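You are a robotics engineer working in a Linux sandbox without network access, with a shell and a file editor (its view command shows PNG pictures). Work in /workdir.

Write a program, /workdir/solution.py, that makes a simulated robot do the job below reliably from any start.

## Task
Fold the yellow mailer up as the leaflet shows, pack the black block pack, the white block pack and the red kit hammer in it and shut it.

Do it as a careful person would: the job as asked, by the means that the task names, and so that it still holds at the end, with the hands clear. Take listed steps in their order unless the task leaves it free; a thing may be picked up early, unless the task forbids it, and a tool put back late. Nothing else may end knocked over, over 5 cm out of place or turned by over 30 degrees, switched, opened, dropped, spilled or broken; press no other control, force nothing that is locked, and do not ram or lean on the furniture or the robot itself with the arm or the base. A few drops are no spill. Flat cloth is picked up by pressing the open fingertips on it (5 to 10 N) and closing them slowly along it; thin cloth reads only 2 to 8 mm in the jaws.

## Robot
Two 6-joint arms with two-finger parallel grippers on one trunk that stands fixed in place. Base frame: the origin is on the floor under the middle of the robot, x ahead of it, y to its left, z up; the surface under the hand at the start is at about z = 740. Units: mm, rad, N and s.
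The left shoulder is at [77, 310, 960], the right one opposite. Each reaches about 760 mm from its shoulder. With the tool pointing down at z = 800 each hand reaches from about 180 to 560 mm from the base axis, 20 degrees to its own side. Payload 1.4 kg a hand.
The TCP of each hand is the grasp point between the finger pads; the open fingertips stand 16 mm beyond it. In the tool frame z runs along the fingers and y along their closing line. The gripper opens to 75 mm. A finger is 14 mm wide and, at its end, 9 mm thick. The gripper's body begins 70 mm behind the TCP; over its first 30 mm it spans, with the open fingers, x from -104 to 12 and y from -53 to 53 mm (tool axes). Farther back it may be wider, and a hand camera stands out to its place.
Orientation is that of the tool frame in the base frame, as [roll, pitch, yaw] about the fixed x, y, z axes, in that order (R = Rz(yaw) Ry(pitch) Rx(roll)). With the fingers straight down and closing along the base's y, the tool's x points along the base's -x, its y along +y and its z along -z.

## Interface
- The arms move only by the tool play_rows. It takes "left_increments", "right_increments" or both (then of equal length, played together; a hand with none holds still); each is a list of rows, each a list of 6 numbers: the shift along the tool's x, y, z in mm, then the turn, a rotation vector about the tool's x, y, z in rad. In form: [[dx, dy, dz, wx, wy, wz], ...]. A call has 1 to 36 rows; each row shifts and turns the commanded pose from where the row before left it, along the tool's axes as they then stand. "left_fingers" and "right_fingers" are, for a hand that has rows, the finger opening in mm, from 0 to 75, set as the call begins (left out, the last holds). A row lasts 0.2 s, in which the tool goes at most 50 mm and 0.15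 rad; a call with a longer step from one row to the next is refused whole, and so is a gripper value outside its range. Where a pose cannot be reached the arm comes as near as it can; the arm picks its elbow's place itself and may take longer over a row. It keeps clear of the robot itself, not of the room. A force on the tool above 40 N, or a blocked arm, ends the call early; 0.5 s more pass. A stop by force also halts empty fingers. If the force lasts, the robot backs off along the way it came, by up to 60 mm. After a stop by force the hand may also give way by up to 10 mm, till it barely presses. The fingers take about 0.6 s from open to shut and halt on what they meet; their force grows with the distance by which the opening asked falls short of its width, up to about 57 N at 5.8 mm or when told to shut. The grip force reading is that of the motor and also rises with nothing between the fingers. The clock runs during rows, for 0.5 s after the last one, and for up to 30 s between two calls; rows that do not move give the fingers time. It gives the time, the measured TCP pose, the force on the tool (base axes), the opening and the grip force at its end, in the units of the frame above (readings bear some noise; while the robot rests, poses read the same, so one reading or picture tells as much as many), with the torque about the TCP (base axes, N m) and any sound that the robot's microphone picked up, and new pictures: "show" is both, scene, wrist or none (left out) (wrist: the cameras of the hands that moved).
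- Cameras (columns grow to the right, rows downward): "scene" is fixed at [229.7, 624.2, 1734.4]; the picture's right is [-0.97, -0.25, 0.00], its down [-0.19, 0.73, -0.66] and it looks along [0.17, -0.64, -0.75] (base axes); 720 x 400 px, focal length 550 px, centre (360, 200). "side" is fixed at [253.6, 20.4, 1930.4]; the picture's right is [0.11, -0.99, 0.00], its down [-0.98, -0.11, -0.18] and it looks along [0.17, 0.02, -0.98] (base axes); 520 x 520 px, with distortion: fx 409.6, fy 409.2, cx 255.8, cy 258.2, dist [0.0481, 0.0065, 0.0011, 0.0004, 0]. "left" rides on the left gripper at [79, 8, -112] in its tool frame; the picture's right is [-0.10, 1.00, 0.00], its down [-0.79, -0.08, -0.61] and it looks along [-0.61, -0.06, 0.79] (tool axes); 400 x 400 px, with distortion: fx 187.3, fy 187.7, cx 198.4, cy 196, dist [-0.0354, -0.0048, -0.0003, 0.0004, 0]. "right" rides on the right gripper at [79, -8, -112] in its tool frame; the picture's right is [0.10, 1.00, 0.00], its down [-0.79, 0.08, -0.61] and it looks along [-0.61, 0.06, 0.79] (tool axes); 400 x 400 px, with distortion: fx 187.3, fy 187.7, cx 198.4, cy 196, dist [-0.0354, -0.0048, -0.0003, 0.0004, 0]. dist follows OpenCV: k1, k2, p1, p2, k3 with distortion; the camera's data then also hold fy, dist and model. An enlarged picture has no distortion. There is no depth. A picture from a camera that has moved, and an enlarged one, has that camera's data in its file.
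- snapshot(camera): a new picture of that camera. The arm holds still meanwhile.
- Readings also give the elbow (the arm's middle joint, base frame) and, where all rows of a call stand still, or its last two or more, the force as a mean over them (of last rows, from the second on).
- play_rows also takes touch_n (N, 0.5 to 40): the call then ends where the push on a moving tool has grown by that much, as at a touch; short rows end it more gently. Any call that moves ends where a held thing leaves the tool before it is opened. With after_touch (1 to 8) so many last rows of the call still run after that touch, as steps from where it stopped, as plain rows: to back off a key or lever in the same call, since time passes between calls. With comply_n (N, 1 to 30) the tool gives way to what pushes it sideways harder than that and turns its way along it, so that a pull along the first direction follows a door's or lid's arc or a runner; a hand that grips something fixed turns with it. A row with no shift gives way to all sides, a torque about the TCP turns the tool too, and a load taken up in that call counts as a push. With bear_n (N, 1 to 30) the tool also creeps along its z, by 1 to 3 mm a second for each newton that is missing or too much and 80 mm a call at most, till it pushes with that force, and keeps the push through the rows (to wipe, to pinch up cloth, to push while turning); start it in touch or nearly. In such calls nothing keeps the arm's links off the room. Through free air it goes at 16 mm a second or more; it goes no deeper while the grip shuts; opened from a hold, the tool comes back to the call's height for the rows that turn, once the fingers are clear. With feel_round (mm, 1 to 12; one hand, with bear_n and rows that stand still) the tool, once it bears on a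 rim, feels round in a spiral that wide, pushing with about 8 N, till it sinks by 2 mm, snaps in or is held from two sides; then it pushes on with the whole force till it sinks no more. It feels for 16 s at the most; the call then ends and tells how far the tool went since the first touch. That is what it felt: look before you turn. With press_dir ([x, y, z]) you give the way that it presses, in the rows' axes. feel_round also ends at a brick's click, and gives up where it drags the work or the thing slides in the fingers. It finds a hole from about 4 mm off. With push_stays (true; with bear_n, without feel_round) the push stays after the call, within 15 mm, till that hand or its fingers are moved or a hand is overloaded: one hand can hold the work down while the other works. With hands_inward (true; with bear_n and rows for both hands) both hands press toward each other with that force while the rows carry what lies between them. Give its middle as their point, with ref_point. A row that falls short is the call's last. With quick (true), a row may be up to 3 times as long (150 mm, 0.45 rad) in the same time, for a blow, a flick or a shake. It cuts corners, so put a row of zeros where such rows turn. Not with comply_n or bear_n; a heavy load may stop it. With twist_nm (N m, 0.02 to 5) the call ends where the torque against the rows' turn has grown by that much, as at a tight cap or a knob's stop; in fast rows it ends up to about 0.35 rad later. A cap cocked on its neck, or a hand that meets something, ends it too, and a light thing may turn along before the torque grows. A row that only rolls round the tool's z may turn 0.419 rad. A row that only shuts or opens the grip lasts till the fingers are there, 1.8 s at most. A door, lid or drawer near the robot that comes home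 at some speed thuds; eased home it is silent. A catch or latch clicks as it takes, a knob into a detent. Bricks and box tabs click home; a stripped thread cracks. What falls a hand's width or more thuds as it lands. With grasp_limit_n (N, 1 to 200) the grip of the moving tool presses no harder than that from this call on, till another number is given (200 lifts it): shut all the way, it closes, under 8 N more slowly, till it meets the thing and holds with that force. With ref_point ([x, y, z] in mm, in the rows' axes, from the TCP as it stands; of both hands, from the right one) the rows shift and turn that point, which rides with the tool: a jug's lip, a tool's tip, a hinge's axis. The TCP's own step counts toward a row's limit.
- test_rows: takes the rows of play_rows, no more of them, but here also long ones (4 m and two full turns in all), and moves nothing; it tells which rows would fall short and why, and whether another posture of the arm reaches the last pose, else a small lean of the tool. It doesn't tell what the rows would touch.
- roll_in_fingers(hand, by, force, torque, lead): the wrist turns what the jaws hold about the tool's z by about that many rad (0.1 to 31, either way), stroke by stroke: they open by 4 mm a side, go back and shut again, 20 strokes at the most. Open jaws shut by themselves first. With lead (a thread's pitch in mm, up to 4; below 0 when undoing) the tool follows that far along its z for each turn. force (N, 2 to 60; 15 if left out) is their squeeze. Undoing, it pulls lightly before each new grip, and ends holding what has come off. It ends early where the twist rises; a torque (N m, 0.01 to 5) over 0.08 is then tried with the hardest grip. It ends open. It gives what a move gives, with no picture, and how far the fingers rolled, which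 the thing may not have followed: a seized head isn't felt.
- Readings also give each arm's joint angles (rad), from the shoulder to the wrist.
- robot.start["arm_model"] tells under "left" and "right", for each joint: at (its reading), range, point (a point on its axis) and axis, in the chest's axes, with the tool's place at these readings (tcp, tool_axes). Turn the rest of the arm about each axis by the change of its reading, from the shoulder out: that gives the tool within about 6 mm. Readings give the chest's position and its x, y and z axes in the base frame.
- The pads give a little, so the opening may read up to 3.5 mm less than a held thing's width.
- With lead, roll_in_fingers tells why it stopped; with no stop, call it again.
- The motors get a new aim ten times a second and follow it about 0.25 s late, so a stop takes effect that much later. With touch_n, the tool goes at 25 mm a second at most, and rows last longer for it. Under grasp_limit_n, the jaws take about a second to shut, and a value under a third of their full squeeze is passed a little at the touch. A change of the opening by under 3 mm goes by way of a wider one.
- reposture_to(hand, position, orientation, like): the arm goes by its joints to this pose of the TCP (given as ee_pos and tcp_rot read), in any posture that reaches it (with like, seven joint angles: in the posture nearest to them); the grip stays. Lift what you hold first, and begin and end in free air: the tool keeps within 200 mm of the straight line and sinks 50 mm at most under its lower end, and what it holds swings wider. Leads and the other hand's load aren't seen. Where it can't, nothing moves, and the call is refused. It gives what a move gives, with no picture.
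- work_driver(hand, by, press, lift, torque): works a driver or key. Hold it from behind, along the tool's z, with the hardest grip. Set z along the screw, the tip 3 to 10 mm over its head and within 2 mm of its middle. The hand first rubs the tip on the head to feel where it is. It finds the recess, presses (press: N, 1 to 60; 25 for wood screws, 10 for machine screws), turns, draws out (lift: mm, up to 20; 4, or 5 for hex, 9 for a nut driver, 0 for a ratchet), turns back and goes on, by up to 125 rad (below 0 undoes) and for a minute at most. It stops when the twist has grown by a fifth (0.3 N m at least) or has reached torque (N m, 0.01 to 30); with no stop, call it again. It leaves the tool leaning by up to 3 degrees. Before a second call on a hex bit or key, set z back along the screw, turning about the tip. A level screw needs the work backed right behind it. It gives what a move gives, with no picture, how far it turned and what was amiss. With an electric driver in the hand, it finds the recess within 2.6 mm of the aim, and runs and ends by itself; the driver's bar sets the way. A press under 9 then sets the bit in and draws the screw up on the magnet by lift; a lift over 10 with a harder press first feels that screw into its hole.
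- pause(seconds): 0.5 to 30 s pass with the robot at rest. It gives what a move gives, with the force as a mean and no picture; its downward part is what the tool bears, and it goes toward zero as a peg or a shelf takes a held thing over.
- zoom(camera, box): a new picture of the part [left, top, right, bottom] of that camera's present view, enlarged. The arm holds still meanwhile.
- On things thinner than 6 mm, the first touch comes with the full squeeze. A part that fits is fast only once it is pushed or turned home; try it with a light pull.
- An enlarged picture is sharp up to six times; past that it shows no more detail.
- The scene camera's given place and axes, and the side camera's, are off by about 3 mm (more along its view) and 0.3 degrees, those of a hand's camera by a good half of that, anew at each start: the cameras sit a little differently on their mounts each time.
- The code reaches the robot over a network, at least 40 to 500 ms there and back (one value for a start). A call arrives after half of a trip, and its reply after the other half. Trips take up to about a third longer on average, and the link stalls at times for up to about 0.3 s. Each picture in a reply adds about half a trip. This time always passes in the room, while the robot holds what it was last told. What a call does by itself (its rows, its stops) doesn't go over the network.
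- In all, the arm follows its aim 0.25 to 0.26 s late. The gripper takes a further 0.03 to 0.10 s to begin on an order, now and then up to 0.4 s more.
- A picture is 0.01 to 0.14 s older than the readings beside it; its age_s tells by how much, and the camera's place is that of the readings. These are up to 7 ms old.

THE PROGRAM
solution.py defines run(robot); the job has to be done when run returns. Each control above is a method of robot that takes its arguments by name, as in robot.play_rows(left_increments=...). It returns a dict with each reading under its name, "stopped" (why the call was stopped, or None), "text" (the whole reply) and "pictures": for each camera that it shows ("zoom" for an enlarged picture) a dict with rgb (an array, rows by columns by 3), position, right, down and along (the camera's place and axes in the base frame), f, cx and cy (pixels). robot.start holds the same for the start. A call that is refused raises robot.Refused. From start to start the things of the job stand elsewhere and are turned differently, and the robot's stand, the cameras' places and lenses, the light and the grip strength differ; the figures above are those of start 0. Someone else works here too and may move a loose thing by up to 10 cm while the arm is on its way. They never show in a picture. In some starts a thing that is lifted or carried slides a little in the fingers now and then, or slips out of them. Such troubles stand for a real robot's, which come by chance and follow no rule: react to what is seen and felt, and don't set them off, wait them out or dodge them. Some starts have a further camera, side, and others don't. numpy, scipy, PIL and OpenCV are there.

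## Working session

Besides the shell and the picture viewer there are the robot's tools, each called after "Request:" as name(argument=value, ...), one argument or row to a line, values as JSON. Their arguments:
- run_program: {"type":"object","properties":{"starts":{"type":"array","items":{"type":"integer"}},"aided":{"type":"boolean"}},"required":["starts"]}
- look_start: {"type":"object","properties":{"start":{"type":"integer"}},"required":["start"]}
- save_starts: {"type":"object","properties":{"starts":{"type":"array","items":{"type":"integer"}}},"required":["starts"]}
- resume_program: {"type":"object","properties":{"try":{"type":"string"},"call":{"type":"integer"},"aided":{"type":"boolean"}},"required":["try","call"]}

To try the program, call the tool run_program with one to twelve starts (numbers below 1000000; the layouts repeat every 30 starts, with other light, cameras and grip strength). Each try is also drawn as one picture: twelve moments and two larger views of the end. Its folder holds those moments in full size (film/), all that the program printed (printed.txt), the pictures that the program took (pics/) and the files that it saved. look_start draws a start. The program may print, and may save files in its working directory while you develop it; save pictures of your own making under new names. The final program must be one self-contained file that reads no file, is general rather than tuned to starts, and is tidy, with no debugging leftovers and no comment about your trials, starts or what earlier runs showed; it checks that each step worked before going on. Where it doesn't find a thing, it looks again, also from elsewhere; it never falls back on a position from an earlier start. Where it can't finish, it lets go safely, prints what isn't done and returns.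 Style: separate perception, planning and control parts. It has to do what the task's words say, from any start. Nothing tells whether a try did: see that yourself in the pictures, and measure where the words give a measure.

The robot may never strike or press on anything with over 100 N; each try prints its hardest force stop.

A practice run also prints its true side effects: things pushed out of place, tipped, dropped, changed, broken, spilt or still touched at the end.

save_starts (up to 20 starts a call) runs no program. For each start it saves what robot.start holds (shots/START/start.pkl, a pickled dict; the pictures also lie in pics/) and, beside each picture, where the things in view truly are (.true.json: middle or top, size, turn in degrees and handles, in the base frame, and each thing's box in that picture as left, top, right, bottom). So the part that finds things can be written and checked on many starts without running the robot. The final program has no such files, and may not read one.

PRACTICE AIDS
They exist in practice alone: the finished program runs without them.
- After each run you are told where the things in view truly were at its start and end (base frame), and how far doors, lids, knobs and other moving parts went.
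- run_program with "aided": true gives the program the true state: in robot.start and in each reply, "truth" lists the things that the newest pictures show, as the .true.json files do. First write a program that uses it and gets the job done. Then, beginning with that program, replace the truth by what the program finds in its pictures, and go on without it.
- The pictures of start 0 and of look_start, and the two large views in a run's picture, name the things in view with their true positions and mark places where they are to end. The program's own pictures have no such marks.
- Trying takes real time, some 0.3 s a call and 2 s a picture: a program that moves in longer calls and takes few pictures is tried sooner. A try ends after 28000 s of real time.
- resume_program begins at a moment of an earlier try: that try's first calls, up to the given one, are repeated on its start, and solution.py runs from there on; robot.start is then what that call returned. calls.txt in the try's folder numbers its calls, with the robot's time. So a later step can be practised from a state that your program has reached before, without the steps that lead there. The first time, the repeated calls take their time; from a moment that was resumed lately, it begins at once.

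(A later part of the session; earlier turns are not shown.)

```bash
cd /workdir; cat dev/p3_moves.py
```

```text
# ---------------------------------------------------------------- planning: the moves that fold card

SETTING = 12


def pressing(force, point):
    return wrench((0, 0, -force), point)


def jaws(panel, reach, along, lean, side, camera):
    """Fingertips at `reach` from a crease and `along` it, lying in a plane that stands `lean` degrees off `panel`.

    The fingers point at the crease, slanted by `side` toward its +y; `camera` is the sign of the camera's y."""
    return panel @ frame(rot_y(-lean), (reach, along, 0)) @ frame(rot_z(-side) @ pointing((-1, 0, 0), (0, camera, 0)))


def shifted(pose, shift):
    return frame(origin=shift) @ pose


def backed(pose, distance):
    return pose @ frame(origin=(0, 0, -distance))


def span(angles, name, along, side, camera, lean, press=14, length=None, play=5):
    """Lift a flap off the table: one fingertip pins the card behind the crease, the other takes the flap's edge."""
    crease = crease_frames(angles)[name]
    outward = crease[:3, 0]
    edge = (length or PANELS[name].length) + play
    opening = min(75, edge - 1)
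    start = jaws(crease, edge - opening / 2, along, 88, side, camera)
    heel = apply(crease, (edge - opening - 9 + play / 2, along, 1.6))
    middle = start[:3, 3]
    touch = ("table", *PANELS)

    def turned(degrees):
        return hinge(heel, crease[:3, 1], -degrees) @ start

    up = dict(angles, **{name: lean})
    swing = [Way(turned(a), pressing(press, heel), dict(angles, **{name: a})) for a in np.linspace(4, lean, 12)]
    free = shifted(turned(lean), 5 * (UP - outward))
    return [
        Step("over", [Way(shifted(start, z * UP), angles=angles) for z in (60, 11)], opening, touch=touch),
        Step("press", [Way(start), Way(start, pressing(press, middle))], opening, pace=3, touch=touch),
        Step("close", [Way(start, pressing(press, middle))], 0, 70, grip=15, touch=touch, rows=9),
        Step("span", swing, None, 70, touch=touch),
        Step("open", [Way(turned(lean), pressing(2, heel), up), Way(free)], 75, touch=touch),
        Step("away", [Way(shifted(turned(0.7 * lean), 60 * UP), angles=dict(angles, **{name: set_angle(lean)}))], 75,
             pace=20, touch=touch),
    ]


def seize(angles, name, to, depth, along, side, camera, grips=(200,), length=None, press=0):
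    """Pinch a raised flap with jaws that stand at the angle `to`; as they shut, the flap rises to that angle."""
    crease = crease_frames(dict(angles, **{name: 0}))[name]
    length = length or PANELS[name].length
    rest = angles[name]
    touch = ("table", name, PANELS[name].parent)

    def width(angle):
        return depth * np.tan(np.radians(to - angle)) + CARD

    def pose(angle, offset):
        edge = crease @ frame(origin=(length * cos(angle), 0, length * sin(angle)))
        return jaws(edge @ frame(rot_y(-to), rot_y(-to) @ (0, 0, offset - CARD / 2)), -depth, along, 0, side, camera)

    opening = min(75, max(26, width(rest) + 14))
    start = pose(rest, width(rest) / 2)
    load = pressing(press, apply(crease, (0, along, 0)))
    steps = [Step("over", [Way(backed(start, 60), angles=angles), Way(backed(start, 20))], opening, touch=touch),
             Step("down", [Way(start)], opening, pace=5, touch=touch),
             Step("close", [Way(start, load)], 0, width(rest), grip=12, touch=touch, rows=5)]
    marks = np.linspace(rest, to, len(grips) + 1)
    for grip, low, high in zip(grips, marks, marks[1:]):
        ways = [Way(pose(a, width(a) / 2), load, dict(angles, **{name: a})) for a in np.linspace(low, high, 6)]
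        steps.append(Step("squeeze", ways, 0, width(high), grip=grip, touch=touch))
    return steps


def swing(name, course, reach, along, side, camera, loads, touch=()):
    """Carry a pinched panel through a course of crease angles."""
    ways = [Way(jaws(crease_frames(angles)[name], reach, along, 0, side, camera), load, angles)
            for angles, load in zip(course, loads)]
    return Step("swing", ways, None, 3, touch=(name, *touch))


def let_go(way, name, opening=30, distance=55):
    return [Step("let go", [Way(way.pose, angles=way.angles)], opening, touch=(name,), rows=2),
            Step("away", [Way(backed(way.pose, distance))], opening, pace=15, touch=(name,))]


def course(angles, names, marks, stride=6):
    """Crease angles from mark to mark, in small strides."""
    marks = np.array(marks, float).reshape(len(marks), -1)
    rows = [marks[0]]
    for a, b in zip(marks, marks[1:]):
        rows += list(np.linspace(a, b, int(np.ceil(abs(b - a).max() / stride)) + 1)[1:])
    return [dict(angles, **dict(zip(names, row))) for row in rows]


def holding(angles, kept, names):
    """The moments that hold these creases at their angles."""
    frames = crease_frames(angles)
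    return wrench(moment=sum(-frames[n][:3, 1] * crease_moment(n, angles[n], kept.get(n, 0)) for n in names))


def raise_back_wall(angles, side=26, reach=40, along=-50, to=52, last=-45):
    """Swing the back wall far over by its left ear, so that it springs back to nearly upright."""
    ear = "left back ear"
    marks = [(0, to), (30, 35), (60, 15), (90, 0), (115, -15), (135, 0.7 * last), (148, last)]
    over = course(angles, ("back", ear), marks)
    back = course(angles, ("back", ear), [marks[-1], (120, -22), (92, -8)], 10)[1:]

    def load(state, kept):
        moment = crease_moment("back", state["back"], kept)
        press = np.interp(moment, (0, 270, 400, 440), (1, 2, 6, 9))
        return holding(state, {"back": kept}, ("back",)) + wrench((-0.2 * press, 0, -press), (66.5, 106, 0))

    there, home = (swing(ear, part, reach, along, side, 1, [load(state, kept) for state in part])
                   for part, kept in ((over, 0), (back, 86)))
    there.hold = SETTING
    return seize(angles, ear, to, PANELS[ear].length - reach, along, side, 1) + [there, home]


def raise_front_wall(angles, along, side, camera, to=88, depth=24):
    """Swing the front wall far over, so that it springs back to nearly upright."""
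    over = course(angles, ("front",), [to, 152])
    back = course(angles, ("front",), [152, 88], 10)[1:]
    reach = PANELS["front"].length - depth

    def load(state, kept):
        press = np.interp(crease_moment("front", state["front"], kept), (0, 270, 440), (1, 4, 9))
        return holding(state, {"front": kept}, ("front",)) + pressing(press, (-66.5, -along, 0))

    grips = (20, 32, 200) if to - angles["front"] > 50 else (200,)
    there, home = (swing("front", part, reach, along, side, camera, [load(state, kept) for state in part])
                   for part, kept in ((over, 0), (back, 86)))
    there.hold = SETTING
    return seize(angles, "front", to, depth, along, side, camera, grips) + [there, home]


def stand_up(angles, name, along, side, camera, press, depth=17):
    """Pinch a flap that stands a little off the table and fold it past upright; it ends held at its ease."""
    states = course(angles, (name,), [68, 102]) + course(angles, (name,), [102, 60], 14)[1:]
    foot = apply(crease_frames(angles)[name], (0, along, 0))
    loads = [holding(state, {name: 0 if i < 7 else 50}, (name,)) + pressing(press, foot) for i, state in enumerate(states)]
    return seize(angles, name, 68, depth, along, side, camera, (24, 200), press=press) + [
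        swing(name, states, PANELS[name].length - depth, along, side, camera, loads)]


def pinch(angles, name, reach, along, side, camera, opening=36):
    """Take hold of a panel that stands free."""
    pose = jaws(crease_frames(angles)[name], reach, along, 0, side, camera)
    return [Step("over", [Way(backed(pose, 70), angles=angles), Way(backed(pose, 35))], opening),
            Step("down", [Way(pose)], opening, pace=7, touch=(name,)),
            Step("close", [Way(pose)], 0, 3, grip=200, touch=(name,), rows=6)]


def fingertip_on(panel, reach, along, rotation, middle=0, half=8):
    """The pose in which a fingertip, turned so, touches a panel's underside at this point.

    The tip lies within `half` of `middle` on the closing line: by default it is that of the shut fingers."""
    normal = panel[:3, 2]
    support = abs(normal @ rotation) @ (7, half, 0)
    return frame(rotation, apply(panel, (reach, along, -CARD / 2)) - support * normal - middle * rotation[:, 1])


def leaning(toward, tilt, roll):
    """A hand that leans by `tilt` toward a heading; with no roll its camera is on the upper side."""
    return rot_z(toward) @ rot_y(tilt) @ DOWN @ rot_z(roll)


def push_way(state, name, reach, along, rotation, moments=None, middle=0, half=8):
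    """A fingertip on a panel's underside that puts these moments on creases, as far as its friction lets it."""
    frames = crease_frames(state)
    panel = frames[name]
    pose = fingertip_on(panel, reach, along, rotation, middle, half)
    if not moments:
        return Way(pose, angles=state)
    point = apply(panel, (reach, along, 0))
    normal, slide = moments[name] / reach * panel[:3, 2], np.zeros(3)
    for other, moment in moments.items():
        if other != name:
            lever = np.cross(point - frames[other][:3, 3], frames[other][:3, 1])
            flat = lever - lever @ panel[:3, 2] * panel[:3, 2]
            slide += flat * (moment - lever @ normal) / (flat @ flat + 100)
    slide *= min(1, 0.65 * np.linalg.norm(normal) / (np.linalg.norm(slide) + 1e-9))
    return Way(pose, wrench(normal + slide, point), state)


def between(first, last, share):
    return leaning(*(first + np.subtract(last, first) * np.clip(share, 0, 1)))


def push_round(angles, name, first, last, most, reach, along, hold=0):
    """Push an ear or a wing round with the shut fingers, and ease off as it springs back."""
    kept, rest = (0.654 if hold else 0.557) * most - 7, angles.get(name, 0)
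    along = np.copysign(along, PANELS[name].corners[:, 1].mean())

    def way(angle, kept=None):
        moments = None if kept is None else {name: crease_moment(name, angle, kept)}
        if moments:
            moments[PANELS[name].parent] = 25
        return push_way(dict(angles, **{name: angle}), name, reach, along, between(first, last, angle / most), moments)

    start, end = way(rest - 17).pose, way(kept - 17).pose
    there = Step("push", [way(a, rest) for a in np.linspace(rest, most, 18)], 0, touch=(name,))
    there.hold = hold
    return [Step("over", [Way(backed(start, 70), angles=angles), Way(backed(start, 35)), Way(start)], 0), there,
            Step("back", [way(a, kept) for a in np.linspace(most, kept, 6)], 0, touch=(name,)),
            Step("away", [Way(end), Way(backed(end, 70))], 0, pace=15, touch=(name,))]


def lead_lid(angles, side, first, last, reach=40, along=84, lid=47, turned=100):
    """One hand's share in pushing both wings in and leading the lid down by them into the box."""
    name, wings = f"{side} wing", [f"{x} wing" for x in SIDES]
    rest, open_by = angles[name], angles.get("lid", 0)
    marks = [(*(angles[w] for w in wings), open_by), (turned, turned, open_by), (turned, turned, 34), (93, 93, lid)]
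    states = [dict(angles, **dict(zip((*wings, "lid"), row))) for a, b in zip(marks, marks[1:]) for row in np.linspace(a, b, 8)]

    def way(state, pushing=True):
        moments = {name: crease_moment(name, state[name], rest), "lid": crease_moment("lid", state["lid"]) / 2}
        rotation = between(first, last, state["lid"] / lid)
        return push_way(state, name, reach, -SIDES[side] * along, rotation, moments if pushing else None)

    start, end = way(dict(states[0], **{name: rest - 20}), False).pose, way(states[-1], False).pose
    out = shifted(end, (0, SIDES[side] * 18, 0))
    return [Step("over", [Way(backed(start, 50), angles=angles), Way(start)], 0),
            Step("wings", [way(state) for state in states[:8]], 0, touch=(name,)),
            Step("lid", [way(state) for state in states[8:]], 0, touch=(name,)),
            Step("away", [Way(end), Way(out), Way(backed(out, 60))], 0, touch=(name,))]


def roll_wall(angles, side, flat_tilt, tilt, along, low=50, reach=45):
    """Push a side flap up and over the ears from below, then straddle it and squeeze its tabs into their slots."""
    s = SIDES[side]
    names = [f"{side} {part}" for part in ("outer", "top", "inner")]
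    touch = (*names, f"{side} front ear", f"{side} back ear")

    def way(outer, top, inner, lean, opening, pushing=1.0):
        state = dict(angles, **dict(zip(names, (outer, top, inner))))
        frames = crease_frames(state)
        panel = frames[names[2]]
        rotation = rot_x(-s * lean) @ rot_y(-np.interp(outer, (15, 70), (flat_tilt, tilt))) @ DOWN
        point = apply(panel, (reach, -s * along, 0))
        arms = [np.cross(point - frames[n][:3, 3], (s, 0, 0))[1:] for n in names[::2]]
        moments = [-crease_moment(n, state[n]) for n in names[::2]]
        force = np.r_[0, np.linalg.lstsq(np.array(arms), moments, rcond=0.2)[0]]
        pose = fingertip_on(panel, reach, -s * along, rotation, -s * (opening / 2 + 4), 4)
        return Way(pose, wrench(pushing * force, point), state)

    def stretch(name, first, last, count, **options):
        return Step(name, [way(*row) for row in np.linspace(first, last, count + 1)[1:]], last[4], touch=touch, **options)

    marks = [(20, 5, 4, low, 0, 1), (64, 20, 16, 38, 0, 1), (82, 27, 22, 30, 58, 1), (90, 49, 41, 16, 58, 1),
             (90, 62, 53, 10, 52, 1), (90, 72, 63, 5, 41, 0.7), (90, 82, 73, 0, 26, 0.4), (90, 90, 90, 0, 8, 0)]
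    under = way(*marks[0]).pose
    under = shifted(under, (0, 0, 16 - under[2, 3]))
    squeeze = stretch("squeeze", marks[6], marks[7], 3, grip=200, rows=9)
    squeeze.fingers = 0
    end = squeeze.ways[-1].pose
    return [
        Step("over", [Way(shifted(under, (0, s * 55, z)), angles=angles) for z in (50, 0)], 0),
        Step("under", [Way(under)], 0, touch=touch),
        stretch("lift", marks[0], marks[1], 10), stretch("spread", marks[1], marks[2], 3),
        stretch("roll", marks[2], marks[3], 8), stretch("roll", marks[3], marks[4], 4),
        stretch("roll", marks[4], marks[5], 3), stretch("roll", marks[5], marks[6], 3), squeeze,
        Step("let go", [Way(end)], 36, touch=touch, rows=2),
        Step("away", [Way(backed(end, d)) for d in (40, 80)], 36, pace=15, touch=touch)]


def press_on(angles, point, rotation, opening, force, touch=("table", *PANELS)):
    """Set the fingertips down on a point and press."""
    pose = frame(rotation, np.add(point, (0, 0, abs(rotation[2]) @ (7, opening / 2 + 8, 0))))
    return [Step("over", [Way(shifted(pose, z * UP), angles=angles) for z in (60, 12)], opening, touch=touch),
            Step("press", [Way(pose), Way(pose, pressing(force, point))], opening, pace=3, touch=touch)]


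def push_tuck(angles, first, last, along, reach=40):
    """Fold the tuck under with the shut fingers and lead its edge down inside the front wall."""
    lid = angles["lid"]
    states = course(angles, ("lid", "tuck"), [(lid, 0), (lid + 2, 40), (lid + 2, 90), (52, 117), (62, 117), (68, 113)], 5)

    def way(state, pushing=True):
        moments = {"tuck": crease_moment("tuck", state["tuck"]), "lid": crease_moment("lid", state["lid"]) + 40}
        return push_way(state, "tuck", reach, along, between(first, last, state["tuck"] / 117), moments if pushing else None)

    start, end = way(dict(states[0], tuck=-20), False).pose, way(states[-1], False).pose
    return [Step("over", [Way(backed(start, 50), angles=angles), Way(start)], 0),
            Step("fold", [way(state) for state in states[:-4]], 0, touch=("tuck",)),
            Step("enter", [way(state) for state in states[-4:]], 0, touch=("tuck",)),
            Step("away", [Way(end), Way(shifted(end, (-18, 0, 5))), Way(shifted(end, (-28, 0, 70)))], 0, touch=("tuck",))]


def press_lid(angles, rotation, along, reach=112, force=8):
    """Press the lid shut and keep it down until its crease has set."""
    def way(lid, push):
        state = dict(angles, lid=lid, tuck=np.interp(lid, (62, 90), (106, 90)))
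        panel = crease_frames(state)["lid"]
        return Way(fingertip_on(panel, reach, along, rotation), pressing(push, apply(panel, (reach, along, 0))), state)

    start, end = way(angles["lid"] - 8, 0).pose, way(90, 0).pose
    down = Step("shut", [way(lid, 4) for lid in np.linspace(angles["lid"], 90, 8)] + [way(90, force)], 0, pace=6, touch=("lid", "tuck"))
    down.hold = SETTING
    return [Step("over", [Way(shifted(start, 40 * UP), angles=angles), Way(start)], 0), down,
            Step("away", [Way(end), Way(shifted(end, 70 * UP))], 0, pace=6, touch=("lid", "tuck"))]


def steady_lid(angles, rotation, along, reach=18, force=14):
    """Press the box onto the table through the lid, close to its hinge."""
    panel = crease_frames(angles)["lid"]
    pose = fingertip_on(panel, reach, along, rotation)
    load = wrench(force * np.array([-sin(15), 0, -cos(15)]), apply(panel, (reach, along, 0)))
    return [Step("over", [Way(shifted(pose, -d * panel[:3, 2]), angles=angles) for d in (50, 10)], 0, touch=("lid",)),
            Step("press", [Way(pose), Way(pose, load)], 0, pace=3, touch=("lid",))]


def hold_back_ear(angles, side, slant, camera, turned, reach=36, height=38, press=9):
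    """Pinch a folded back ear and bring the back wall upright by it, until the ear's foot bears on the floor."""
    name, s = f"{side} back ear", SIDES[side]
    grip = reach, -s * height, s * (90 - slant), camera
    states = course(angles, ("back", name), [(angles["back"], angles[name]), (92, turned)])
    foot = apply(crease_frames(states[-1])[name], (45, 0, 0))
    loads = [pressing(0, foot)] * len(states) + [pressing(press, foot)]
    return pinch(angles, name, *grip, opening=30) + [swing(name, states + states[-1:], *grip, loads)]
```

```bash
cd /workdir; cat dev/x_dev.py; cat dev/mk.sh dev/show.sh dev/planx.py; tail -40 solution.py
```

```text
# ---------------------------------------------------------------- dev harness
import pickle,sys,os
sys.path.insert(0,'/workdir/dev')
import geo
np.set_printoptions(precision=1,suppress=True,linewidth=200)
LOG=open('log.txt','w')
def log(*a): print(*a,file=LOG,flush=True)
def aim(az,tilt,roll=0): return rot_z(az)@rot_y(-tilt)@rot_z(roll)@DOWN
def MM(x,y,yaw): return frame(rot_z(yaw),(x,y,740))
def brief(o,n=2): return ' | '.join('%d %s@%s'%x for x in sorted(o)[:n])
class Dev(Arms):
    def __init__(s,robot):
        super().__init__(robot); s.n=0; s.angles={}; s.truth={t['name']:t for t in robot.start['truth']}
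    def save(s,name):
        pickle.dump({k:v for k,v in s.__dict__.items() if k not in('robot','errors')}|{'ev':{h:s.errors[h].values for h in HANDS}},open(name+'.pkl','wb')); print('saved',name,'at call',s.n)
    def load_(s,path):
        d=pickle.load(open('/workdir/runs/'+path+'.pkl','rb'))
        if 'cmd' in d: d['command']=d['cmd']; d['reply']=d['r']
        s.__dict__.update(d)
        for h in HANDS: s.errors[h].values=d['ev'][h]
    def call(s,name,**k):
        s.n+=1; r=super().call(name,**k)
        if 'time' in r:
            for l in r['text'].split('\n'):
                if not l.startswith(('stops so far','time:','left_','right_','chest ','left joints allow','right joints allow')): log('   TEXT',l)
        if 'truth' in r: s.truth={t['name']:t for t in r['truth']}
        return r
    def sync(s):
        t=s.truth['yellow mailer']; s.M=MM(*t['centre'][:2],t['yaw']+90)
    def state(s):
        m=s.truth.get('yellow mailer')
        return (str([*m['centre'],m['yaw']+90,m['tilt']]).replace('.0','') if m else '')+' '+' '.join(''.join(w[0] for w in n.split()[2:])+'=%d'%t['now'] for n,t in s.truth.items() if 'now' in t and abs(t['now'])>=1.5 and s.shown(n,t['now']))
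    def shown(s,n,v):
        s.last=getattr(s,'last',{}); new=abs(s.last.get(n,0)-v)>=1.5
        if new: s.last[n]=v
        return new
    def note(s,h,name):
        t=(inverse(s.M)@s.tip(h)); g=inverse(s.M)@s.aim(h); q=s.joints(h); tq=np.radians(solve_joints(h,s.command[h])[0]-q)*JOINT_STIFFNESS
        J=np.array([joint_torques(h,q,wrench(e,s.tip(h)[:3,3])) for e in s.M[:3,:3].T]).T; W=1/np.array([.5,.5,.5,.15,.15,.15]); f=np.linalg.lstsq(J*W[:,None],tq*W,rcond=None)[0]
        log(s.n,name,h[0],np.round(t[:3,3]).astype(int),'err',np.round(t[:3,3]-g[:3,3]).astype(int),'%.0fdeg'%gap(t,g)[1],'f',f,'w',s.width(h),'|',s.state())
    def other(s,h): return s.balls('left' if h=='right' else 'right')
    def do(s,h,steps,go=True,force=False):
        o=margins(h,s.M,s.angles,steps,s.other(h))
        if min(o)[0]<4: log('  plan',brief(o))
        if min(o)[0]<-3 and not force: raise RuntimeError('plan')
        if go: s.goto(h,s.M@steps[0].ways[0].pose,steps[0].fingers)
        for st in steps:
            s.play(h,s.M,st)
            if st.name not in('over','press','open','away'): s.note(h,st.name)
            for w in st.ways: s.angles=w.angles or s.angles
    def fit(s,h,f,seeds,strides,enough=8,oth=None):
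        oth=s.other(h) if oth is None else oth; v,b=search(lambda *p:soft_least([m[0] for m in margins(h,s.M,s.angles,f(*p),oth)]),seeds,strides,enough); log('  fit',np.round(v),'%.0f'%b); return f(*v)
    def goto(s,h,T,opening=None):
        a=s.aim(h); best=None; oth=s.other(h)
        for st in [[T]]+[[shifted(a,z*UP),shifted(T,z2*UP),T] for z,z2 in((40,40),(0,80),(80,0),(100,100),(160,160))]+[[shifted(a,60*UP),PARK[h],shifted(T,60*UP),T]]:
            q=[solve_joints(h,x)[0] for x in [a]+st]; m=min(reach_margin(h,x) for x in st)+20
            for qa,qb in zip(q,q[1:]):
                B=arm_balls(h,np.linspace(qa,qb,12),75 if opening is None else opening); m=min(m,card_gap(moved_balls(inverse(s.M),B),[s.angles])[0],plate_gap(B[:,:HAND_COUNT])-10,ball_gap(B,oth)-15)
            if best is None or m>best[0]+3: best=(m,st)
            if m>15: break
        if best[0]<8: log('  TRANSIT',round(best[0]))
        s.glide(h,best[1],opening); s.resync(h)
    def resync(s,h):
        q=solve_joints(h,s.command[h])[0]; e=gap(s.command[h],read_tip(s.reply,h))
        if e[0]>8 or e[1]>2:
            log('  RESYNC',q-s.joints(h)); T=s.command[h]@inverse(TIP)
            s.call('reposture_to',hand=h,position=T[:3,3].tolist(),orientation=Rotation.from_matrix(T[:3,:3]).as_euler('xyz').tolist(),like=list(s.reply[h+'_joint angles']))
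    def park(s,h): s.goto(h,PARK[h])
    def zoom(s,cam,p,size):
        c=s.cams[cam]; q=apply(inverse(geo.camT(c)),apply(s.M,p)); uv=geo.pix(c,q); r=size/2*c['f']/q[2]; H,W=c['rgb'].shape[:2]; rx=r*W/H
        return s.call('zoom',camera=cam,box=[int(max(0,uv[0]-rx)),int(max(0,uv[1]-r)),int(min(W,uv[0]+rx)),int(min(H,uv[1]+r))])['pictures']['zoom']
    def look(s,p=(0,0,50),size=420,cams=('scene','side')):
        for cam in cams: s.zoom(cam,p,size)
    def eye(s,h): s.call('zoom',camera=h,box=[0,0,400,400])
    def carry(s,h,to,pace=10):
        G=inverse(s.M)@s.aim(h); rel=inverse(s.M)@to
        log('  carry reach',[int(reach_margin(h,s.M@blend(np.eye(4),rel,k)@G)) for k in(0,.5,1)])
        L=move_wrench(inverse(s.M),s.load[h]); s.play(h,s.M,Step('carry',[Way(blend(np.eye(4),rel,k)@G,move_wrench(blend(np.eye(4),rel,k),L)) for k in np.linspace(0,1,8)],pace=pace)); s.M=to; s.note(h,'carry')
    def drag(s,h,xy,f=9,at=(0,0)):
        G=frame(pointing((0,0,-1),s.M[:3,:3].T@(-1,0,0)),(*at,3)); d=s.M[:3,:3].T@np.r_[xy-s.M[:2,3],0]; t=('table',*PANELS)
        s.do(h,[Step('over',[Way(shifted(G,60*UP)),Way(shifted(G,10*UP))],0,touch=t),Step('press',[Way(G),Way(G,pressing(f,G[:3,3]))],0,pace=3,touch=t),
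           Step('drag',[Way(shifted(G,k*d),wrench(unit(d)*.33*(f+1)-f*UP,G[:3,3]+k*d)) for k in(0,1)],0,pace=8,touch=t),Step('off',[Way(shifted(G,d),pressing(f/2,G[:3,3]+d)),Way(shifted(G,d)),Way(shifted(G,d+50*UP))],0,touch=t)]); s.sync()
    def hold(s,h,work=(),press=5,to=90,reach=47):
        k=SIGN[h]; o='left' if h=='right' else 'right'
        def f(along,side,cam):
            st=pinch(s.angles,'front',reach,along,side,cam)
            return st+[swing('front',course(s.angles,('front',),[s.angles['front'],to+.01]),reach,along,side,cam,[NO_LOAD]*9)]
        s.do(h,s.fit(h,f,[(-58*k,32*k,-k)],(0,6,0),6)); s.press(h,press)
    def press(s,h,f):
        T=inverse(s.M)@s.aim(h); s.play(h,s.M,Step('press',[Way(T,pressing(f,T[:3,3]))])); s.note(h,'pressed')
    def real(s):
        for n in PANELS:
            for k,t in s.truth.items():
                if 'now' in t and k.endswith('mailer '+{'front':'front wall','back':'back wall','tuck':'tuck flap'}.get(n,n.replace('outer','outer wall').replace('top','wall top').replace('inner','inner wall').replace('wing','lid wing'))): s.angles[n]=t['now']
        s.sync()
    def ear(s,h,e):
        k=SIGN[h]; f=lambda a0,t0,r0,a1,t1,r1:push_round(s.angles,f'{h} {e} ear',(k*a0,t0,k*r0),(k*a1,t1,k*r1),138,48,24,SETTING)
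        s.do(h,s.fit(h,f,[(100,30,180,90,45,180),(100,5,0,74,30,0),(104,42,90,134,56,90),(116,34,30,174,18,80),(72,46,75,144,56,110)],(16,8,20,16,8,20),6)); s.real()
    def wing(s,h):
        k=SIGN[h]; f=lambda a0,t0,r0,a1,t1,r1:push_round(s.angles,f'{h} wing',(k*a0,t0,k*r0),(k*a1,t1,k*r1),100,46,75)
        s.do(h,s.fit(h,f,[(90,50,90,130,50,90),(106,19,100,130,25,90)],(16,8,20,16,8,20),6)); s.real()
    def hold_ear(s,h): s.do(h,hold_back_ear(s.angles,h,42,SIGN[h],80))
    def flap(s,h,look=()):
        o='left' if h=='right' else 'right'; k=SIGN[h]
        st=s.fit(h,lambda a,b,c:roll_wall(s.angles,h,a,b,c),[(5,24,-8)],(8,4,0),3)
        G=inverse(s.M)@s.aim(o); L=move_wrench(inverse(s.M),s.load[o]); up=hinge((0,-k*108,0),(k,0,0),11)
        s.play(o,s.M,Step('tip',[Way(G),Way(up@G)],pace=6)); s.note(o,'tipped')
        s.do(h,st[:2])
        s.play(o,s.M,Step('tip',[Way(G),Way(G,L)],pace=6)); s.note(o,'down')
        for i,x in enumerate(st[2:]):
            s.do(h,[x],go=False,force=True)
            if i in look: s.eye(h)
        s.real()
    def both(s,steps):
        for h in HANDS: s.goto(h,s.M@steps[h][0].ways[0].pose,0)
        for pair in zip(*(steps[h] for h in HANDS)):
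            s.follow({h:[Way(s.M@w.pose,move_wrench(s.M,w.load)) for w in st.ways] for h,st in zip(HANDS,pair)},pair[0].pace)
            for h in HANDS: s.note(h,pair[0].name)
            for w in pair[0].ways: s.angles=w.angles or s.angles
    def lead(s):
        s.both({h:s.fit(h,lambda a,t,r,a1,t1,r1:lead_lid(s.angles,h,(k*a,t,k*r),(k*a1,t1,k*r1)),[(115,35,90,115,35,90)],(16,8,20,16,8,20),6,()) for h,k in SIGN.items()}); s.real()
    def tuck(s):
        f=lambda a,t,r,a1,t1,r1:push_tuck(s.angles,(a,t,r),(a1,t1,r1),0)
        w=s.fit('left',f,[(124,19,-90,172,21,-90),(108,23,150,148,53,90),(132,23,90,148,41,100)],(16,8,20,16,8,20),3,())
        s.do('right',s.fit('right',lambda a,t,r:staying(steady_lid(s.angles,leaning(a,t,r),0),w),[(-90,t,r) for t in(10,30) for r in(0,180)],(16,8,20),6,swept('left',s.M,w))[:-1]); s.note('right','steady'); s.real()
        w=s.fit('left',f,[(124,19,-90,172,21,-90),(108,23,150,148,53,90),(132,23,90,148,41,100)],(16,8,20,16,8,20),3)
        s.do('left',w[:2]); s.look(size=300); s.do('left',w[2:3],go=False); s.look(size=300); s.do('left',w[3:],go=False); s.real(); s.unpress('right'); s.park('right'); s.real()
        s.do('left',s.fit('left',lambda a,t,r:press_lid(s.angles,leaning(a,t,r),0),[(130,25,90),(130,25,-90)],(16,8,20),6)); s.note('left','end')
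    def unpress(s,h):
        T=inverse(s.M)@s.aim(h); s.play(h,s.M,Step('off',[Way(T),Way(shifted(T,12*UP)),Way(shifted(T,60*UP))]))
    def release(s,h,opening=50,up=55):
        T=inverse(s.M)@s.aim(h)
        s.play(h,s.M,Step('open',[Way(T)],opening,rows=2)); s.play(h,s.M,Step('away',[Way(backed(T,up))],pace=15)); s.note(h,'released')
PARK={h:frame(aim(0,10),[330,-500 if h=='right' else 250,980]) for h in HANDS}
#!/bin/bash
cd /workdir; cat dev/p[0-9]_*.py dev/x_dev.py - > solution.py
#!/bin/bash
# show.sh [cols] [H] : log and zoom montage of the newest run
r=$(ls -d /workdir/runs/* | tail -1); cut -c1-190 $r/log.txt; cd $r/pics 2>/dev/null || exit; python3 /workdir/dev/mont.py /workdir/pics/m.png ${1:-4} ${2:-300} $(ls *zoom.png | tail -${3:-16})
import glob,os
os.chdir('/tmp')
exec(''.join(open(f).read() for f in sorted(glob.glob('/workdir/dev/p[0-9]_*.py')))+open('/workdir/dev/x_dev.py').read())
import itertools as it
def best(h,Ms,A,f,opts,strides,n=2,other=(),enough=15):
    mg=lambda *p:(lambda st:sum((margins(h,M,A,st,other) for M in Ms),[]))(f(*p))
    sc=lambda *p:soft_least([m[0] for m in mg(*p)])
    top=sorted(((sc(*o),o) for o in opts),reverse=True)[:n]; out=[]
    for _,o in top:
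        v,b=search(sc,[o],strides,enough,3); out.append('(%s) %s'%(','.join('%d'%round(x) for x in v),brief(mg(*v))))
    return h[0]+' '+'  ;  '.join(out)
        G=inverse(s.M)@s.aim(o); L=move_wrench(inverse(s.M),s.load[o]); up=hinge((0,-k*108,0),(k,0,0),11)
        s.play(o,s.M,Step('tip',[Way(G),Way(up@G)],pace=6)); s.note(o,'tipped')
        s.do(h,st[:2])
        s.play(o,s.M,Step('tip',[Way(G),Way(G,L)],pace=6)); s.note(o,'down')
        for i,x in enumerate(st[2:]):
            s.do(h,[x],go=False,force=True)
            if i in look: s.eye(h)
        s.real()
    def both(s,steps):
        for h in HANDS: s.goto(h,s.M@steps[h][0].ways[0].pose,0)
        for pair in zip(*(steps[h] for h in HANDS)):
            s.follow({h:[Way(s.M@w.pose,move_wrench(s.M,w.load)) for w in st.ways] for h,st in zip(HANDS,pair)},pair[0].pace)
            for h in HANDS: s.note(h,pair[0].name)
            for w in pair[0].ways: s.angles=w.angles or s.angles
    def lead(s):
        s.both({h:s.fit(h,lambda a,t,r,a1,t1,r1:lead_lid(s.angles,h,(k*a,t,k*r),(k*a1,t1,k*r1)),[(115,35,90,115,35,90)],(16,8,20,16,8,20),6,()) for h,k in SIGN.items()}); s.real()
    def tuck(s):
        f=lambda a,t,r,a1,t1,r1:push_tuck(s.angles,(a,t,r),(a1,t1,r1),0)
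        w=s.fit('left',f,[(124,19,-90,172,21,-90),(108,23,150,148,53,90),(132,23,90,148,41,100)],(16,8,20,16,8,20),3,())
        s.do('right',s.fit('right',lambda a,t,r:staying(steady_lid(s.angles,leaning(a,t,r),0),w),[(-90,t,r) for t in(10,30) for r in(0,180)],(16,8,20),6,swept('left',s.M,w))[:-1]); s.note('right','steady'); s.real()
        w=s.fit('left',f,[(124,19,-90,172,21,-90),(108,23,150,148,53,90),(132,23,90,148,41,100)],(16,8,20,16,8,20),3)
        s.do('left',w[:2]); s.look(size=300); s.do('left',w[2:3],go=False); s.look(size=300); s.do('left',w[3:],go=False); s.real(); s.unpress('right'); s.park('right'); s.real()
        s.do('left',s.fit('left',lambda a,t,r:press_lid(s.angles,leaning(a,t,r),0),[(130,25,90),(130,25,-90)],(16,8,20),6)); s.note('left','end')
    def unpress(s,h):
        T=inverse(s.M)@s.aim(h); s.play(h,s.M,Step('off',[Way(T),Way(shifted(T,12*UP)),Way(shifted(T,60*UP))]))
    def release(s,h,opening=50,up=55):
        T=inverse(s.M)@s.aim(h)
        s.play(h,s.M,Step('open',[Way(T)],opening,rows=2)); s.play(h,s.M,Step('away',[Way(backed(T,up))],pace=15)); s.note(h,'released')
PARK={h:frame(aim(0,10),[330,-500 if h=='right' else 250,980]) for h in HANDS}
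def run(robot):
    d=Dev(robot); d.load_('049_start0/ears'); d.last={}; d.real(); d.ear('left','back'); d.park('left'); d.press('right',0); d.release('right'); d.real()
    d.hold_ear('right'); d.real(); d.save('ear_held')
    d.flap('left',(4,8)); d.press('right',0); d.release('right',30,70); d.park('right'); d.real(); log(d.angles); d.look(); d.save('left_flap')
    if d.angles['left outer']<85: return
    d.hold('left',press=1); d.sync(); d.carry('left',MM(400,-130,-12),5); d.press('left',6); d.real()
    d.flap('right',(4,8)); log(d.angles); d.look(); d.save('right_flap')
    if d.angles['right outer']<85: return
    d.wing('right'); d.park('right'); d.press('left',0); d.release('left'); d.park('left'); d.real(); d.hold('right'); d.real(); d.wing('left'); d.press('right',0); d.release('right'); d.real(); d.save('wings')
    d.lead(); d.park('left'); d.park('right'); d.look(); d.save('led')
    d.tuck(); d.park('left'); d.look()
```

```bash
cd /workdir; for r in 049 051; do echo == $r; cut -c1-170 runs/${r}_start0/log.txt | tail -42; done
```

```text
== 049
  fit [-58  32  -1] 9
94 down l [-69  58  51] err [-1  0  2] 0deg f [ 0.1 -0.5 -0.7] w 35.7 | [433, -252, 741, 23, 0] 
95 close l [-69  57  52] err [ 0 -1  3] 0deg f [ 0.1 -0.5 -0.9] w 2.3 | [436, -251, 742, 23, 0] 
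96 swing l [-66  57  53] err [ 1 -1  4] 1deg f [-0.1 -0.5 -0.9] w 2.3 | [436, -252, 742, 23, 0] bw=81
97 pressed l [-66  57  52] err [ 0 -1  3] 0deg f [-0.1 -0.4 -1.8] w 2.3 | [436, -252, 742, 23, 0] 
  carry reach [29, 50, 53]
98 carry l [-72  55  49] err [-3 -3  1] 1deg f [ 0.3  0.5 -0.9] w 2.3 | [398, -242, 742, -9, 0] fw=90 bw=76
99 pressed l [-73  57  47] err [-4 -2 -1] 0deg f [ 0.1  0.5 -4.6] w 2.3 | [397, -241, 742, -10, 0] 
  fit [ 96.  38.  70. 150.  56.  90.] 4
103 push r [ 38 -80  39] err [ 5 -1  5] 1deg f [ 1.5  2.2 -1.4] w 0.0 | [397, -241, 742, -10, 0] rbe=137 bw=78
104 back r [  29 -122   38] err [1 2 2] 0deg f [-0.6 -0.8  0.1] w 0.0 | [397, -241, 742, -10, 0] rbe=84 bw=77
  fit [104.  27.  15.  90.  38.   0.] 6
109 push r [-34 -79  27] err [-11   3   1] 2deg f [ 0.2  2.2 -0.8] w 0.0 | [398, -240, 741, -9, 0] rfe=139 rbe=81
110 back r [ -22 -122   26] err [-1  1  0] 1deg f [-0.  -0.5  0.2] w 0.0 | [398, -240, 742, -9, 0] rfe=83
112 pressed l [-69  59  49] err [-2 -1  1] 0deg f [ 0.2  0.1 -0.2] w 2.3 | [398, -240, 742, -9, 0] 
114 released l [-66  90  90] err [ 1  1 -5] 1deg f [-0.4  0.6  1.5] w 49.3 | [398, -240, 741, -9, 0] fw=88
  fit [ 58 -32   1] 9
118 down r [-66 -57  51] err [2 1 3] 1deg f [ 0.2  0.5 -2.4] w 36.0 | [398, -240, 741, -9, 0] 
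119 close r [-68 -57  50] err [0 1 1] 0deg f [ 0.2  0.3 -1.4] w 2.4 | [400, -240, 742, -9, 0] 
120 swing r [-68 -58  49] err [-1  0  1] 0deg f [ 0.3  0.3 -1.1] w 2.4 | [400, -240, 742, -9, 0] fw=90
121 pressed r [-67 -59  49] err [ 0 -1  1] 0deg f [ 0.1  0.5 -5.9] w 2.4 | [400, -240, 741, -9, 0] 
  fit [ 96.  69. 110. 150.  56.  90.] 5
125 push l [35 78 40] err [ 2 -1  6] 1deg f [ 3.1 -3.6 -2.2] w 0.0 | [400, -240, 741, -10, 0] lbe=124 bw=60
126 back l [ 28 124  39] err [0 0 3] 1deg f [ 0.6 -0.9 -0.9] w 0.0 | [400, -240, 741, -10, 0] lbe=75
  fit [100.  46. 220.  90.  45. 180.] 6
131 push l [-33  75  30] err [-9 -7  5] 2deg f [-0.3 -1.5 -1.2] w 0.0 | [401, -241, 741, -10, 0] lfe=142 bw=66
132 back l [-24 122  23] err [-3 -1 -3] 1deg f [0.1 0.6 0.8] w 0.0 | [401, -241, 741, -10, 0] lfe=86
{'front': 90.0, 'back': 66.9, 'lid': 0.6, 'left front ear': 84.6, 'left back ear': 73.6, 'left wing': 1.2, 'left outer': 0.3, 'left top': -0.0, 'left inner': -0.0, 'right
  fit [ 5. 25. -8.] 2
134 tipped r [-69 -68  57] err [-1  0  0] 1deg f [ 0.2  0.6 -0.6] w 2.0 | [400, -242, 758, -9, 9] lfe=84 row=8
137 under l [ -6 227  20] err [2 2 4] 1deg f [-0.  -1.3 -1.2] w 0.0 | [400, -242, 758, -9, 9] 
138 down r [-69 -57  49] err [-1  2  1] 0deg f [ 0.1 -0.2 -6.6] w 2.0 | [400, -237, 743, -10, 1] liw=5 lwt=6 low=13
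139 lift l [ -9 144 115] err [-1  2  0] 0deg f [ 0.4 -1.9 -0.5] w 0.0 | [400, -237, 742, -9, 0] low=71 lfe=88 lbe=81
140 spread l [ -8 115 111] err [ 0 -5 11] 2deg f [ 1.1 -2.1 -3. ] w 58.4 | [400, -238, 742, -10, 0] liw=12 lwt=13 low=90 lbe=91
141 roll l [-8 85 83] err [ 0 -6  9] 2deg f [ 0.6 -0.9 -3.9] w 58.4 | [400, -238, 742, -9, 0] liw=40 lwt=33 lbe=95
143 roll l [-7 84 78] err [ 1 -5 20] 2deg f [ 1.8 -1.8 -8.1] w 52.0 | [400, -238, 741, -9, 0] liw=56 lwt=28
144 roll l [-6 89 75] err [ 2 -2 29] 2deg f [  2.5  -2.3 -10.7] w 41.2 | [400, -238, 741, -9, 0] lwt=23 liw=69 lfe=90 lbe=93
146 roll l [-5 94 75] err [ 3 -1 39] 3deg f [  3.2  -2.4 -12.9] w 29.1 | [400, -239, 741, -10, 0] lwt=9 liw=91 lfe=93 lbe=91
  plan 3 left outer@squeeze | 15 reach@squeeze
147 squeeze l [  1 100  80] err [ 9 -5 52] 4deg f [  4.1  -3.1 -12.8] w 0.1 | [402, -241, 741, -10, 0] lwt=25 liw=65 lfe=90 lbe=93
149 let go l [ 4 94 82] err [ 12 -11  53] 5deg f [  3.7  -2.5 -12.5] w 35.9 | [402, -241, 741, -10, 0] liw=66 lwt=28 low=82 lbe=86
  TRANSIT 4
== 051
  fit [100.  38. 180.  90.  45. 180.] 6
137 push l [40 70 41] err [ 0 -6  3] 1deg f [ 0.2 -0.9 -1.4] w 0.0 | [401, -243, 741, -10, 0] lbe=136 rfe=84 fw=89 lfe=85 bw=69 rbe=81
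138 back l [ 31 119  37] err [-2  0 -5] 1deg f [-0.2  0.8  1.2] w 0.0 | [401, -243, 741, -10, 0] lbe=89
141 pressed r [-68 -57  51] err [1 0 3] 0deg f [ 0.3  0.8 -2.7] w 2.2 | [401, -242, 741, -10, 0] lbe=81
143 released r [-71 -85  94] err [-3  1 -1] 1deg f [ 0.2 -0.4  0.4] w 50.5 | [401, -242, 741, -10, 0] 
  plan 1 right wing@down | 3 right wing@swing
146 down r [  45 -111   51] err [-2  0  2] 1deg f [ 0.8  0.1 -1.8] w 30.5 | [401, -242, 741, -10, 0] 
147 close r [  45 -112   51] err [-2 -1  2] 0deg f [ 0.8  0.3 -1.7] w 1.9 | [405, -240, 742, -12, 0] rbe=80
148 swing r [  29 -112   39] err [-1  0  0] 1deg f [  1.7   0.3 -11. ] w 1.9 | [409, -239, 742, -12, 0] rbe=78 bw=92
  fit [29. 28. -8.] 2
149 tipped r [  27 -123   43] err [1 0 7] 0deg f [ 7.4  2.7 -9.8] w 1.9 | [408, -241, 765, -11, 12] row=11 bw=90
152 under l [-12 228  17] err [-4  2  1] 0deg f [ 1.7 -2.2 -2. ] w 0.0 | [408, -241, 765, -11, 12] 
153 down r [  25 -117   39] err [-1 -1  1] 1deg f [  2.8   0.7 -12.4] w 1.9 | [409, -239, 746, -12, 2] liw=9 row=2 lwt=10 low=6
154 lift l [-10 136 123] err [-2 -6  8] 2deg f [ 0.7 -0.8 -1.2] w 0.0 | [408, -238, 745, -11, 2] 
155 spread l [-11 115 105] err [-3 -5  5] 1deg f [ 0.9 -1.3 -1.7] w 58.3 | [408, -238, 745, -11, 2] lwt=34
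156 roll l [-16  92  67] err [-8  1 -7] 1deg f [ 0.3 -0.5 -1. ] w 58.3 | [407, -238, 744, -11, 2] 
157 roll l [-18  94  45] err [-10   5 -13] 3deg f [ 0.2 -0.3 -1. ] w 52.4 | [407, -238, 744, -11, 2] 
158 roll l [-18  96  34] err [-10   5 -12] 3deg f [ 0.4 -0.2 -1.1] w 41.2 | [407, -238, 744, -11, 1] 
160 roll l [-17 101  26] err [ -9   6 -11] 2deg f [ 0.4 -0.1 -1.3] w 26.1 | [407, -238, 744, -11, 1] 
  plan 3 left outer@squeeze | 20 reach@squeeze
161 squeeze l [-13 104  23] err [-5  0 -6] 1deg f [0.2 0.3 1.1] w 2.1 | [409, -238, 742, -12, 0] lfe=90 lbe=88 fw=87
162 let go l [-11 103  25] err [-3 -1 -4] 0deg f [-0.   0.4  0.8] w 36.1 | [409, -238, 743, -12, 1] lfe=85 lbe=81
165 pressed r [  27 -117   41] err [1 0 3] 1deg f [ 2.6  0.4 -3.7] w 1.9 | [409, -238, 743, -12, 1] bw=91
167 released r [ -18 -126   89] err [3 0 0] 0deg f [-3.5 -0.6  4.2] w 29.9 | [409, -238, 741, -12, 0] 
  TRANSIT 7
{'front': 86.9, 'back': 83.2, 'lid': -0.4, 'left front ear': 85.4, 'left back ear': 81.1, 'left wing': 0.4, 'left outer': 0.2, 'left top': 34.2, 'left inner': -0.4, 'righ
```

View /workdir/start0/pics/000_side.png

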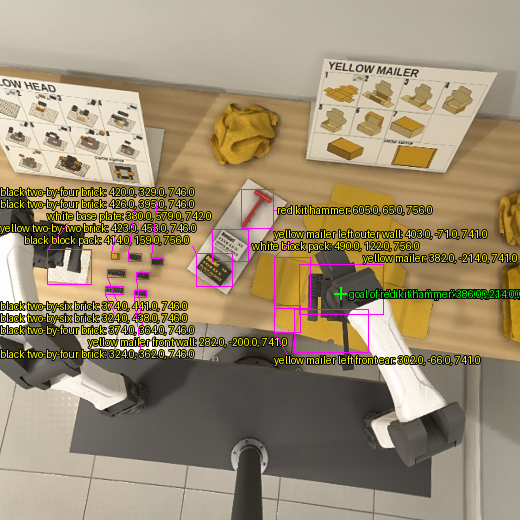

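```bash
cd /workdir; ls runs/049_start0 runs/048_start0 runs/047_start0 runs/046_start0 | head -50; cut -c1-150 runs/048_start0/log.txt | head -50; grep -n "def calibrate" -A22 dev/x_exp.py
```

```text
runs/046_start0:
calls.txt
film
film.png
log.txt
printed.txt
solution.py

runs/047_start0:
calls.txt
film
film.png
held.pkl
log.txt
pics
printed.txt
right_ears.pkl
solution.py
walls.pkl

runs/048_start0:
calls.txt
ears.pkl
film
film.png
left_flap.pkl
log.txt
pics
printed.txt
solution.py

runs/049_start0:
calls.txt
ears.pkl
film
film.png
left_flap.pkl
log.txt
pics
printed.txt
solution.py
112 pressed l [-68  48  50] err [-2 -4  2] 1deg f [ 0.3  0.5 -0.1] w 2.4 | [405, -209, 742, -10, 0] fw=89 lfe=-13 bw=74 rfe=-12 rbe=-7
114 released l [-67  84  90] err [-1  0 -3] 0deg f [-0.1  0.4  0.9] w 49.9 | [405, -209, 741, -10, 0] fw=88
  fit [50  0  1] 20
118 down r [-66 -47  50] err [1 3 2] 1deg f [ 0.4 -0.7 -1.8] w 35.8 | [405, -209, 741, -10, 0] 
119 close r [-67 -48  49] err [-1  2  0] 0deg f [ 0.3 -0.4 -0.6] w 2.4 | [407, -210, 742, -10, 0] fw=90
120 swing r [-67 -48  49] err [-1  2  0] 0deg f [ 0.3 -0.4 -0.6] w 2.4 | [407, -210, 742, -11, 0] 
121 pressed r [-67 -48  48] err [0 2 0] 1deg f [ 0.2 -0.4 -5.2] w 2.4 | [407, -210, 741, -11, 0] 
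  fit [152.  42.  90. 134.  64.  90.] 12
125 push l [41 76 45] err [ 5  0 10] 2deg f [ 1.5 -2.5 -1.5] w 0.1 | [408, -211, 741, -11, 0] lbe=-5 bw=59
126 back l [ 26 124  32] err [-3 -1 -4] 0deg f [-0.7  1.3  1.2] w 0.1 | [408, -211, 741, -11, 0] 
  fit [104.  42.  90. 118.  56.  90.] 12
131 push l [-35  75  28] err [-10  -6   4] 3deg f [ 0.3 -2.2 -1.5] w 0.1 | [408, -214, 741, -12, 0] lfe=133 rbe=-5
132 back l [-23 123  19] err [-2  0 -5] 1deg f [-0.4  1.1  1.4] w 0.1 | [408, -214, 741, -12, 0] lfe=79
  fit [10. 10.  1.] -32
134 tipped r [-68 -60  60] err [ 1 -3  2] 1deg f [ 0.1  0.7 -2.1] w 2.4 | [407, -216, 762, -10, 9] row=6 bw=62 rwt=1 rbe=-3
137 under l [  4 227  20] err [3 2 4] 1deg f [ 0.  -1.2 -1.1] w 0.1 | [406, -216, 762, -10, 9] 
139 down r [-70 -46  49] err [-1  2  0] 1deg f [ 0.3 -0.5 -6.6] w 2.4 | [406, -210, 742, -11, 1] liw=7 lwt=7 low=12
140 lift l [  2 140 117] err [1 0 2] 1deg f [-0.  -1.3 -0.2] w 0.1 | [407, -212, 742, -11, 0] low=71 lfe=88 lbe=-8
142 spread l [  5 113 112] err [ 4 -5 13] 2deg f [ 0.2 -1.7 -2.9] w 57.9 | [407, -212, 741, -11, 0] liw=11 lwt=12 low=90 bw=60
  plan 1 other arm or things@roll | 2 reach@roll
144 roll l [  6  89 100] err [ 5 -1 28] 3deg f [ 0.9 -3.  -8.5] w 57.9 | [407, -212, 741, -11, 0] liw=14 lwt=39
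  plan -9 reach@roll | -5 other arm or things@roll
146 roll l [ 5 85 81] err [ 12 -10  26] 5deg f [-0.4 -0.8 -8.1] w 52.0 | [407, -212, 741, -11, 0] liw=8 lwt=74 low=84
  plan -20 reach@roll | -18 other arm or things@roll
148 roll l [ 5 89 77] err [ 20 -13  36] 7deg f [ -0.8  -0.4 -10.2] w 40.7 | [407, -212, 741, -11, 0] liw=6 lwt=79
  plan -29 reach@roll | -29 other arm or things@roll
150 roll l [  4 103  74] err [26 -9 42] 8deg f [ -0.9  -1.  -12.2] w 25.7 | [407, -212, 741, -11, 0] lwt=92 low=79 lbe=-7
  plan -27 reach@squeeze | -26 other arm or things@squeeze
152 squeeze l [  7 109  81] err [24 -9 56] 8deg f [  0.6  -2.1 -13.1] w 0.0 | [407, -212, 741, -11, 0] lwt=94 liw=1 low=81
  plan -23 reach@let go | -20 other arm or things@let go
154 let go l [  1 117  70] err [18 -1 45] 5deg f [  0.5  -2.4 -11.1] w 35.8 | [407, -212, 741, -11, 0] lwt=97 low=90 lfe=90
  plan -28 reach@away | -17 other arm or things@away
  TRANSIT -10
74:    def calibrate(s):
75-        s.cams={c:s.r['pictures'][c] for c in('scene','side')}
76-        t=[t for t in s.r['truth'] if t['name']=='yellow mailer'][0]; s.M=frame(rot_z(t['yaw']+90),[*t['centre'][:2],740])
77-        sm={}
78-        for h in('right','left'):
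79-            b=np.array([60,300*SIGN[h]]); views=[]; shots=[]
80-            for (u,v,z,tilt,side,roll) in [(90,0,150,10,0,0),(70,60,120,25,20,50),(70,-60,120,25,-20,-50),(100,0,100,35,0,0),(40,-50,130,10,20,-60),(40,50,130,10,-20,60)]:
81-                p=apply(s.M,(u,v+(60 if h=='left' else 0),z)); d=p[:2]-b; az=np.degrees(np.arctan2(d[1],d[0]))
82-                while True:
83-                    T=frame(rot_z(az)@rot_y(-tilt)@rot_x(side)@rot_z(roll)@DOWN,p)
84-                    if reach_margin(h,T)>15 or tilt>60: break
85-                    tilt+=3
86-                s.move(**{h:inverse(s.M)@T}); c=s.call('snapshot',camera=h)['pictures'][h]; shots.append((s.r,c))
87-            mx=np.max([c['rgb'].max(2) for r,c in shots],0); mask=cv2.dilate((mx<110).astype(np.uint8),np.ones((9,9)))>0
88-            for r,c in shots:
89-                c['self']=mask; T0=inverse(geo.camT(c))@s.M; best=None; P,N=geo.outline(); Mk=cv2.GaussianBlur(geo.ymask(c['rgb']).astype(np.float32),(0,0),2)
90-                for a in range(-9,10):
91-                  for bb in range(-9,10):
92-                   for g in (-3,0,3):
93-                    T=frame(rot_x(a)@rot_y(bb)@rot_z(g))@T0
94-                    i=geo.pix(c,apply(T,P-N*5));o=geo.pix(c,apply(T,P+N*5))
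95-                    sc=(map_coordinates(Mk,i.T[::-1],order=1,mode='nearest')-map_coordinates(Mk,o.T[::-1],order=1,mode='nearest')).sum()
96-                    if best is None or sc>best[0]: best=(sc,T)
```

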